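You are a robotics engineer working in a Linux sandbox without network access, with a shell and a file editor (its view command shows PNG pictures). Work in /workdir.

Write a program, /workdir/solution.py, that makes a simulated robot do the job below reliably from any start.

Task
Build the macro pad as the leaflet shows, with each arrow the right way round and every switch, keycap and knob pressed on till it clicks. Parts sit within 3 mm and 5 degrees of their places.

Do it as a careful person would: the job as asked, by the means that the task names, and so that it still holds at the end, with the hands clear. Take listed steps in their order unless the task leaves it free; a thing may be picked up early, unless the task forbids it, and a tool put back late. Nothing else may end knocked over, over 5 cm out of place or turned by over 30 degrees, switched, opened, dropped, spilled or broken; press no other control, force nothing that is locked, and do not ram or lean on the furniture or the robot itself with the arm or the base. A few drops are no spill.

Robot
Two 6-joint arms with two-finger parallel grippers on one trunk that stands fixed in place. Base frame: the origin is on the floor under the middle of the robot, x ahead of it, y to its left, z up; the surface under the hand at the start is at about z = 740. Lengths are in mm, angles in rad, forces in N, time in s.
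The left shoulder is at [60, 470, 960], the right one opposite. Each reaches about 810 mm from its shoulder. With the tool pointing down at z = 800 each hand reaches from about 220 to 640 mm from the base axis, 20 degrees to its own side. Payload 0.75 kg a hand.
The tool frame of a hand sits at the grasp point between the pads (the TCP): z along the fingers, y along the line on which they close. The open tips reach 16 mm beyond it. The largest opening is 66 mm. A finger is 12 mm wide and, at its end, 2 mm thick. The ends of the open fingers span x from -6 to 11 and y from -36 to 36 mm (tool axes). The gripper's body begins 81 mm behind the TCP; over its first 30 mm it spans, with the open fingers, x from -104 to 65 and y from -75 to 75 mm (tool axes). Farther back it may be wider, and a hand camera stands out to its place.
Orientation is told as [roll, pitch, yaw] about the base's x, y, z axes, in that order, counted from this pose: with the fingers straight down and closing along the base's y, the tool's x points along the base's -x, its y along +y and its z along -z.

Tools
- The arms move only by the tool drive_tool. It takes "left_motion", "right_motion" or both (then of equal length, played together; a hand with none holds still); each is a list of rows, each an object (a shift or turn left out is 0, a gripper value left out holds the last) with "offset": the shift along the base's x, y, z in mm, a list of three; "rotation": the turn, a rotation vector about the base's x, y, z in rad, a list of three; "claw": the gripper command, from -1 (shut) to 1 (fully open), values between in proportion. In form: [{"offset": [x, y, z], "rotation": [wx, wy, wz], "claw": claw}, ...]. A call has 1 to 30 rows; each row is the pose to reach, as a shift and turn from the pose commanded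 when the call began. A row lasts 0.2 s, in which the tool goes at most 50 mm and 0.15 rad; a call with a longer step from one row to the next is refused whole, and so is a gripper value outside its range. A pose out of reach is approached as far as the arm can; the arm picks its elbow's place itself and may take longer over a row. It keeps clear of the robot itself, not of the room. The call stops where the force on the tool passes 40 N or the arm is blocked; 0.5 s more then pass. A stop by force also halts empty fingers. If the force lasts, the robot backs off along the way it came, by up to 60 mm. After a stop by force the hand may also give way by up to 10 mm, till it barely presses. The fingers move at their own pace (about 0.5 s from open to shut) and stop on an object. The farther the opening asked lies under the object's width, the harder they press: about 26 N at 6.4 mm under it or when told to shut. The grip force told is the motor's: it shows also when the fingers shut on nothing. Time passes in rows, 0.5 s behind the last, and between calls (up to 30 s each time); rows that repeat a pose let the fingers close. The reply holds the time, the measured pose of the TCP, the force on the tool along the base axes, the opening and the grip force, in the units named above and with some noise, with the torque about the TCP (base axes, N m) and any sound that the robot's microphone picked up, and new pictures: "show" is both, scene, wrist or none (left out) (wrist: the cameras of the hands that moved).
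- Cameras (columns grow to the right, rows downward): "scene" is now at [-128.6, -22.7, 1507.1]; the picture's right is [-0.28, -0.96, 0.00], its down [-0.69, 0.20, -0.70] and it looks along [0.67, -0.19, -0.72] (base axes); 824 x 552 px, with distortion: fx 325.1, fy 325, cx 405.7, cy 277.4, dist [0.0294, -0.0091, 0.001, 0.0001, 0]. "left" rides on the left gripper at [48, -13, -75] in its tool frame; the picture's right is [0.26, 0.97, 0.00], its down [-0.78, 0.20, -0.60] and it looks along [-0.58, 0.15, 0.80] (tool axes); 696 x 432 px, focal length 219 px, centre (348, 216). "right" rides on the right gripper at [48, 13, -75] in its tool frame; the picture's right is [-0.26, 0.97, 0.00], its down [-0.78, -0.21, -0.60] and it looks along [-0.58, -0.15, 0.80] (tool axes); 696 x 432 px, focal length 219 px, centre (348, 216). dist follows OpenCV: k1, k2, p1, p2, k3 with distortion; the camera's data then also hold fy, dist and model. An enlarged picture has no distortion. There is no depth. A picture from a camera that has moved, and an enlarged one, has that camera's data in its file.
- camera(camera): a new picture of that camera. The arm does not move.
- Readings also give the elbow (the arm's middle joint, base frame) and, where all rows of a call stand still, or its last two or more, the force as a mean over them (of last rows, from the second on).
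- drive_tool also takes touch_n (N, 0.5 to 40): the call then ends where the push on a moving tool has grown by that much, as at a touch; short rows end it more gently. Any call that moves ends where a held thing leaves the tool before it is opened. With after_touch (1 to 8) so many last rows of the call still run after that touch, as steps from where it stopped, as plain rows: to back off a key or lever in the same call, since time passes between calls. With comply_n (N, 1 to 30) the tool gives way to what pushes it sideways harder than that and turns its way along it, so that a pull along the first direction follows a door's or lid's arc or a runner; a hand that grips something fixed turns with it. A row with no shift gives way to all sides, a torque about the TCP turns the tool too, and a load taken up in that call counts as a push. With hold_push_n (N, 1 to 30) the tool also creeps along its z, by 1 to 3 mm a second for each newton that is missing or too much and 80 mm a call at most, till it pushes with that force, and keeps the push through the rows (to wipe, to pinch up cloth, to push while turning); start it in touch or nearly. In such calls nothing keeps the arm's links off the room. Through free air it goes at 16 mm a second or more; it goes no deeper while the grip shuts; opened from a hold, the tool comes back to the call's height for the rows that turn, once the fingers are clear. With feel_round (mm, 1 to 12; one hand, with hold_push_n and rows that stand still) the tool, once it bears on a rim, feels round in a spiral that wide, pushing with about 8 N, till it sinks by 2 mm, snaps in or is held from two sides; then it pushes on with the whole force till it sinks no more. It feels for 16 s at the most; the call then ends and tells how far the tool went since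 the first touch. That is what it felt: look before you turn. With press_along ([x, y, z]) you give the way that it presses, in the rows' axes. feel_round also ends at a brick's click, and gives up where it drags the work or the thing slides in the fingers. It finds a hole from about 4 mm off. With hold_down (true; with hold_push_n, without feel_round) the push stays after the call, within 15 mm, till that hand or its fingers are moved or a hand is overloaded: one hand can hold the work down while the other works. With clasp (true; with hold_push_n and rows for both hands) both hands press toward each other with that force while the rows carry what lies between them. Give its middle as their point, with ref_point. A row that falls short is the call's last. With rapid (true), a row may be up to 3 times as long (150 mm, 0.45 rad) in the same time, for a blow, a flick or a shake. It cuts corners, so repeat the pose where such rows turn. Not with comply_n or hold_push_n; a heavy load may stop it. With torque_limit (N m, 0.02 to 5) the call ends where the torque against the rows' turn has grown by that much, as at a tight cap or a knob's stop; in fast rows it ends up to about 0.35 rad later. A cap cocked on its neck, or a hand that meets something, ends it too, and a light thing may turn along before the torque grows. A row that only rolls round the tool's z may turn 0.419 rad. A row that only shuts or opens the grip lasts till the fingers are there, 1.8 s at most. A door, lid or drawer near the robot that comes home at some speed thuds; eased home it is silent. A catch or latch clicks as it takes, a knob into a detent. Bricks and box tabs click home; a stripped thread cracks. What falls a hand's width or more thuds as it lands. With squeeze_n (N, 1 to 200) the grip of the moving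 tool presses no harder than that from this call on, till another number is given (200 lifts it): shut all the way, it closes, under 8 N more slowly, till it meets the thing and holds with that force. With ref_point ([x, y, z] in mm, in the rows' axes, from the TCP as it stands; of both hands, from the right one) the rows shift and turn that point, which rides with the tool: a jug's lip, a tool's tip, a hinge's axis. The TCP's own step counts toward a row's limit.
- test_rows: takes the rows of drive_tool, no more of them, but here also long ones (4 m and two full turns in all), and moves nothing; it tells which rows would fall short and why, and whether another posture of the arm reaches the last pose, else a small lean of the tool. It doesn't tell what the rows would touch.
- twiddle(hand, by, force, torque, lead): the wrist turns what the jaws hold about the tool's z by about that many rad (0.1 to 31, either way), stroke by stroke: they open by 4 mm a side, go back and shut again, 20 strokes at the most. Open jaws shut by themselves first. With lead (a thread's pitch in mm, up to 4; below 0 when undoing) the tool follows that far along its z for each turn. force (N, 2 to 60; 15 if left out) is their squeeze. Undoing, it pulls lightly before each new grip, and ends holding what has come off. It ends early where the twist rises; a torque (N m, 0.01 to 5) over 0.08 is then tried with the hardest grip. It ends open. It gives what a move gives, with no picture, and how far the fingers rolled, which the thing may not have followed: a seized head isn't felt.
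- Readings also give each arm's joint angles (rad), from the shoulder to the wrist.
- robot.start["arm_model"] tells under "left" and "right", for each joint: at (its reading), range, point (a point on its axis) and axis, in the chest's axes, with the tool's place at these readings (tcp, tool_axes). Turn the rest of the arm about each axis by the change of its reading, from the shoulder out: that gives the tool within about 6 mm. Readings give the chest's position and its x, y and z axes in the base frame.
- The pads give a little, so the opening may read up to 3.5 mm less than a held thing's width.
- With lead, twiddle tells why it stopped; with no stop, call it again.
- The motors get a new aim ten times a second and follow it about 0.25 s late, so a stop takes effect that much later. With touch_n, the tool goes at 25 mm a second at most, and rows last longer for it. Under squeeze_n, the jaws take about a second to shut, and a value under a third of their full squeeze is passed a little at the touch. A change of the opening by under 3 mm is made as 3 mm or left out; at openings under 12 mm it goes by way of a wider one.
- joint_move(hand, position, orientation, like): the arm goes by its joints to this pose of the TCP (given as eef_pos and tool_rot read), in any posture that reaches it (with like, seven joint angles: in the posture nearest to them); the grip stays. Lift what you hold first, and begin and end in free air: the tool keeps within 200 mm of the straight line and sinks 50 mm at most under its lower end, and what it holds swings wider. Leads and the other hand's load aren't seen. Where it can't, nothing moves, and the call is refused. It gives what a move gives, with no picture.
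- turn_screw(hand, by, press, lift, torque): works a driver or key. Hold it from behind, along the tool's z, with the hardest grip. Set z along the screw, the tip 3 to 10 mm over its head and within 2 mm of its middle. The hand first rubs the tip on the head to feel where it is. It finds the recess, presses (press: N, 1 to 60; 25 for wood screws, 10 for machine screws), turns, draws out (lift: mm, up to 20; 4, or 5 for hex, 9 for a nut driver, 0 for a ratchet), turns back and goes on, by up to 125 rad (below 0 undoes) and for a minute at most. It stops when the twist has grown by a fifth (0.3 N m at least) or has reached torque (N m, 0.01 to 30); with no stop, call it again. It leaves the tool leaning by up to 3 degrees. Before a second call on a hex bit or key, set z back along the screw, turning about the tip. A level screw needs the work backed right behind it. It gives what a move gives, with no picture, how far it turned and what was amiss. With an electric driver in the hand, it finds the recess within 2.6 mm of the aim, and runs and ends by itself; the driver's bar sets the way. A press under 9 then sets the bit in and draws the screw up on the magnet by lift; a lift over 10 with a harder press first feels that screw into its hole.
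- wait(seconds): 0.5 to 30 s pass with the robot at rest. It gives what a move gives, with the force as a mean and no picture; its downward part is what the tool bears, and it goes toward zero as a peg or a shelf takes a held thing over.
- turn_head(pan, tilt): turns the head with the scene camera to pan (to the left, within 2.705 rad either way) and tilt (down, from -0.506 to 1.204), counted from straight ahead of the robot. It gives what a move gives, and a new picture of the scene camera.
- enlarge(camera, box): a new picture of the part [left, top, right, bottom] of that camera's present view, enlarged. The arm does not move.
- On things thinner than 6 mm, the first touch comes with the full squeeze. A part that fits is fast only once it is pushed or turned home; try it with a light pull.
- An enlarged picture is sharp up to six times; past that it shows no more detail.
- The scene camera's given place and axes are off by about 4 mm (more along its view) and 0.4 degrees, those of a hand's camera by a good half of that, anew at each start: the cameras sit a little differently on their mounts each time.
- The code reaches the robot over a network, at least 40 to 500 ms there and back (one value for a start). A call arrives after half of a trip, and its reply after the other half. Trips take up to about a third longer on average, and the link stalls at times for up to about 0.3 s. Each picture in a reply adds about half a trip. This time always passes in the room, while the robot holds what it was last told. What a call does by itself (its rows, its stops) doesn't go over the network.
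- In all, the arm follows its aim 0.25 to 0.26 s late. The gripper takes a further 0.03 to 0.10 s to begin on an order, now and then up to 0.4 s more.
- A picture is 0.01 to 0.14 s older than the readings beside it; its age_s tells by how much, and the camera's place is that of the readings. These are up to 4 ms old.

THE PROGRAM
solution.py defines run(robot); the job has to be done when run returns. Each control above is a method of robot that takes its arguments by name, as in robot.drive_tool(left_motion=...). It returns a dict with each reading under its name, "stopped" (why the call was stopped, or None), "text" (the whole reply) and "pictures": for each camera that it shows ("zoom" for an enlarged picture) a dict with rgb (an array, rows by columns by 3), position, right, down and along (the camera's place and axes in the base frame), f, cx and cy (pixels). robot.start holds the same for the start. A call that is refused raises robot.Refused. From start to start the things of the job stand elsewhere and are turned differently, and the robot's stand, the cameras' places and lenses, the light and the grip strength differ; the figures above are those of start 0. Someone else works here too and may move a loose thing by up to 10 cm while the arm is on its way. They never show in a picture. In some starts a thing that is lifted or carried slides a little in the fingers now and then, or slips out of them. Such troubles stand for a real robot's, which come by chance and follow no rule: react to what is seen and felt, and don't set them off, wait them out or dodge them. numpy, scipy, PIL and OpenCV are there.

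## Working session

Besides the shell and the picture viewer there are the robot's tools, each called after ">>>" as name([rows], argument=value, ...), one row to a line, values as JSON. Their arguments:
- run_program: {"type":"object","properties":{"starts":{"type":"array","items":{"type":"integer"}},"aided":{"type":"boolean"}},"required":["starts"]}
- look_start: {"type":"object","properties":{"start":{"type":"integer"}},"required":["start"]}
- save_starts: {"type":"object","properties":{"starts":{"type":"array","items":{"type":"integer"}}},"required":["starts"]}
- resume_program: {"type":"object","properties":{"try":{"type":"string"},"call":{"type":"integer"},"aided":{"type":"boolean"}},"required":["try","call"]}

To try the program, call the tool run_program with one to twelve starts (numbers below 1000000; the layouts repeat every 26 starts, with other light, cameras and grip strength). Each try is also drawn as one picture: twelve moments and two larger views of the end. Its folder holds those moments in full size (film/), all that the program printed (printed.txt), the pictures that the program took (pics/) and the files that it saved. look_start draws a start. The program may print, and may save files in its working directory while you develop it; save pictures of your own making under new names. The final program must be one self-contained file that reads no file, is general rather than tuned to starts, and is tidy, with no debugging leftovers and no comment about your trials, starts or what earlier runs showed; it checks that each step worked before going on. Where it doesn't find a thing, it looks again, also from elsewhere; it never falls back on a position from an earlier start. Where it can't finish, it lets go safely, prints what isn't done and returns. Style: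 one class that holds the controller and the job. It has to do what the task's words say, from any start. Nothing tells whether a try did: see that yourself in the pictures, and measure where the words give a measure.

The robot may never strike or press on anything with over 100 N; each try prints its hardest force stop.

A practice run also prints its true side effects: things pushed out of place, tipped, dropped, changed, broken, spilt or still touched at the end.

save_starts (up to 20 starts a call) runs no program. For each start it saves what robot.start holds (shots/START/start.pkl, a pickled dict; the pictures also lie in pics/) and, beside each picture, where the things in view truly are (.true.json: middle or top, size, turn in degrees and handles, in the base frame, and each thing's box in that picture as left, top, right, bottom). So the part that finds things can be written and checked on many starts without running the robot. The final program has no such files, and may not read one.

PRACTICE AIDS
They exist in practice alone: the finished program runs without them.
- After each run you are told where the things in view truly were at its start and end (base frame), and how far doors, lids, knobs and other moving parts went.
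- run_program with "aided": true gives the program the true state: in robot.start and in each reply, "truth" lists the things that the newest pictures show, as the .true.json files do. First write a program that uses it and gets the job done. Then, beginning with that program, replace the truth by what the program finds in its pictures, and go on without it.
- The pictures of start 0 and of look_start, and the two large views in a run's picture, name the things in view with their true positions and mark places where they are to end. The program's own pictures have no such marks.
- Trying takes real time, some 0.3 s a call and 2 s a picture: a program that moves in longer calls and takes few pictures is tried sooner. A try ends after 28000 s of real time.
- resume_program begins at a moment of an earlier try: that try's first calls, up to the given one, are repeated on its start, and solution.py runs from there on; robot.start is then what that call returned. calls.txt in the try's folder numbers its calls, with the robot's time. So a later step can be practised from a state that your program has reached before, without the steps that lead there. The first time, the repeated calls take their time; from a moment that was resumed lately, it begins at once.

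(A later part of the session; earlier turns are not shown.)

View /workdir/tmp/ends.png

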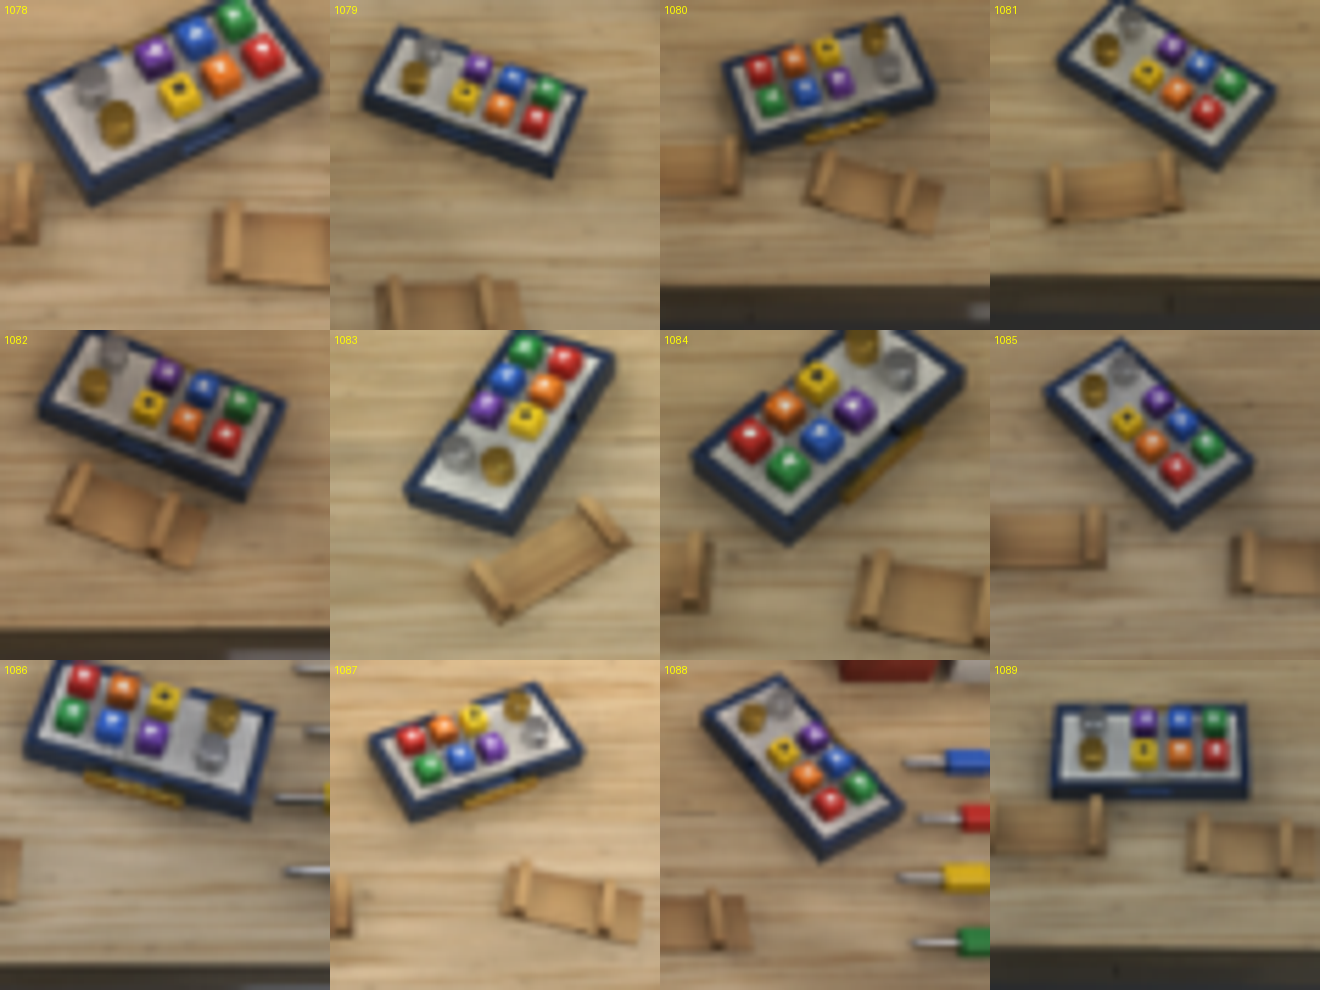

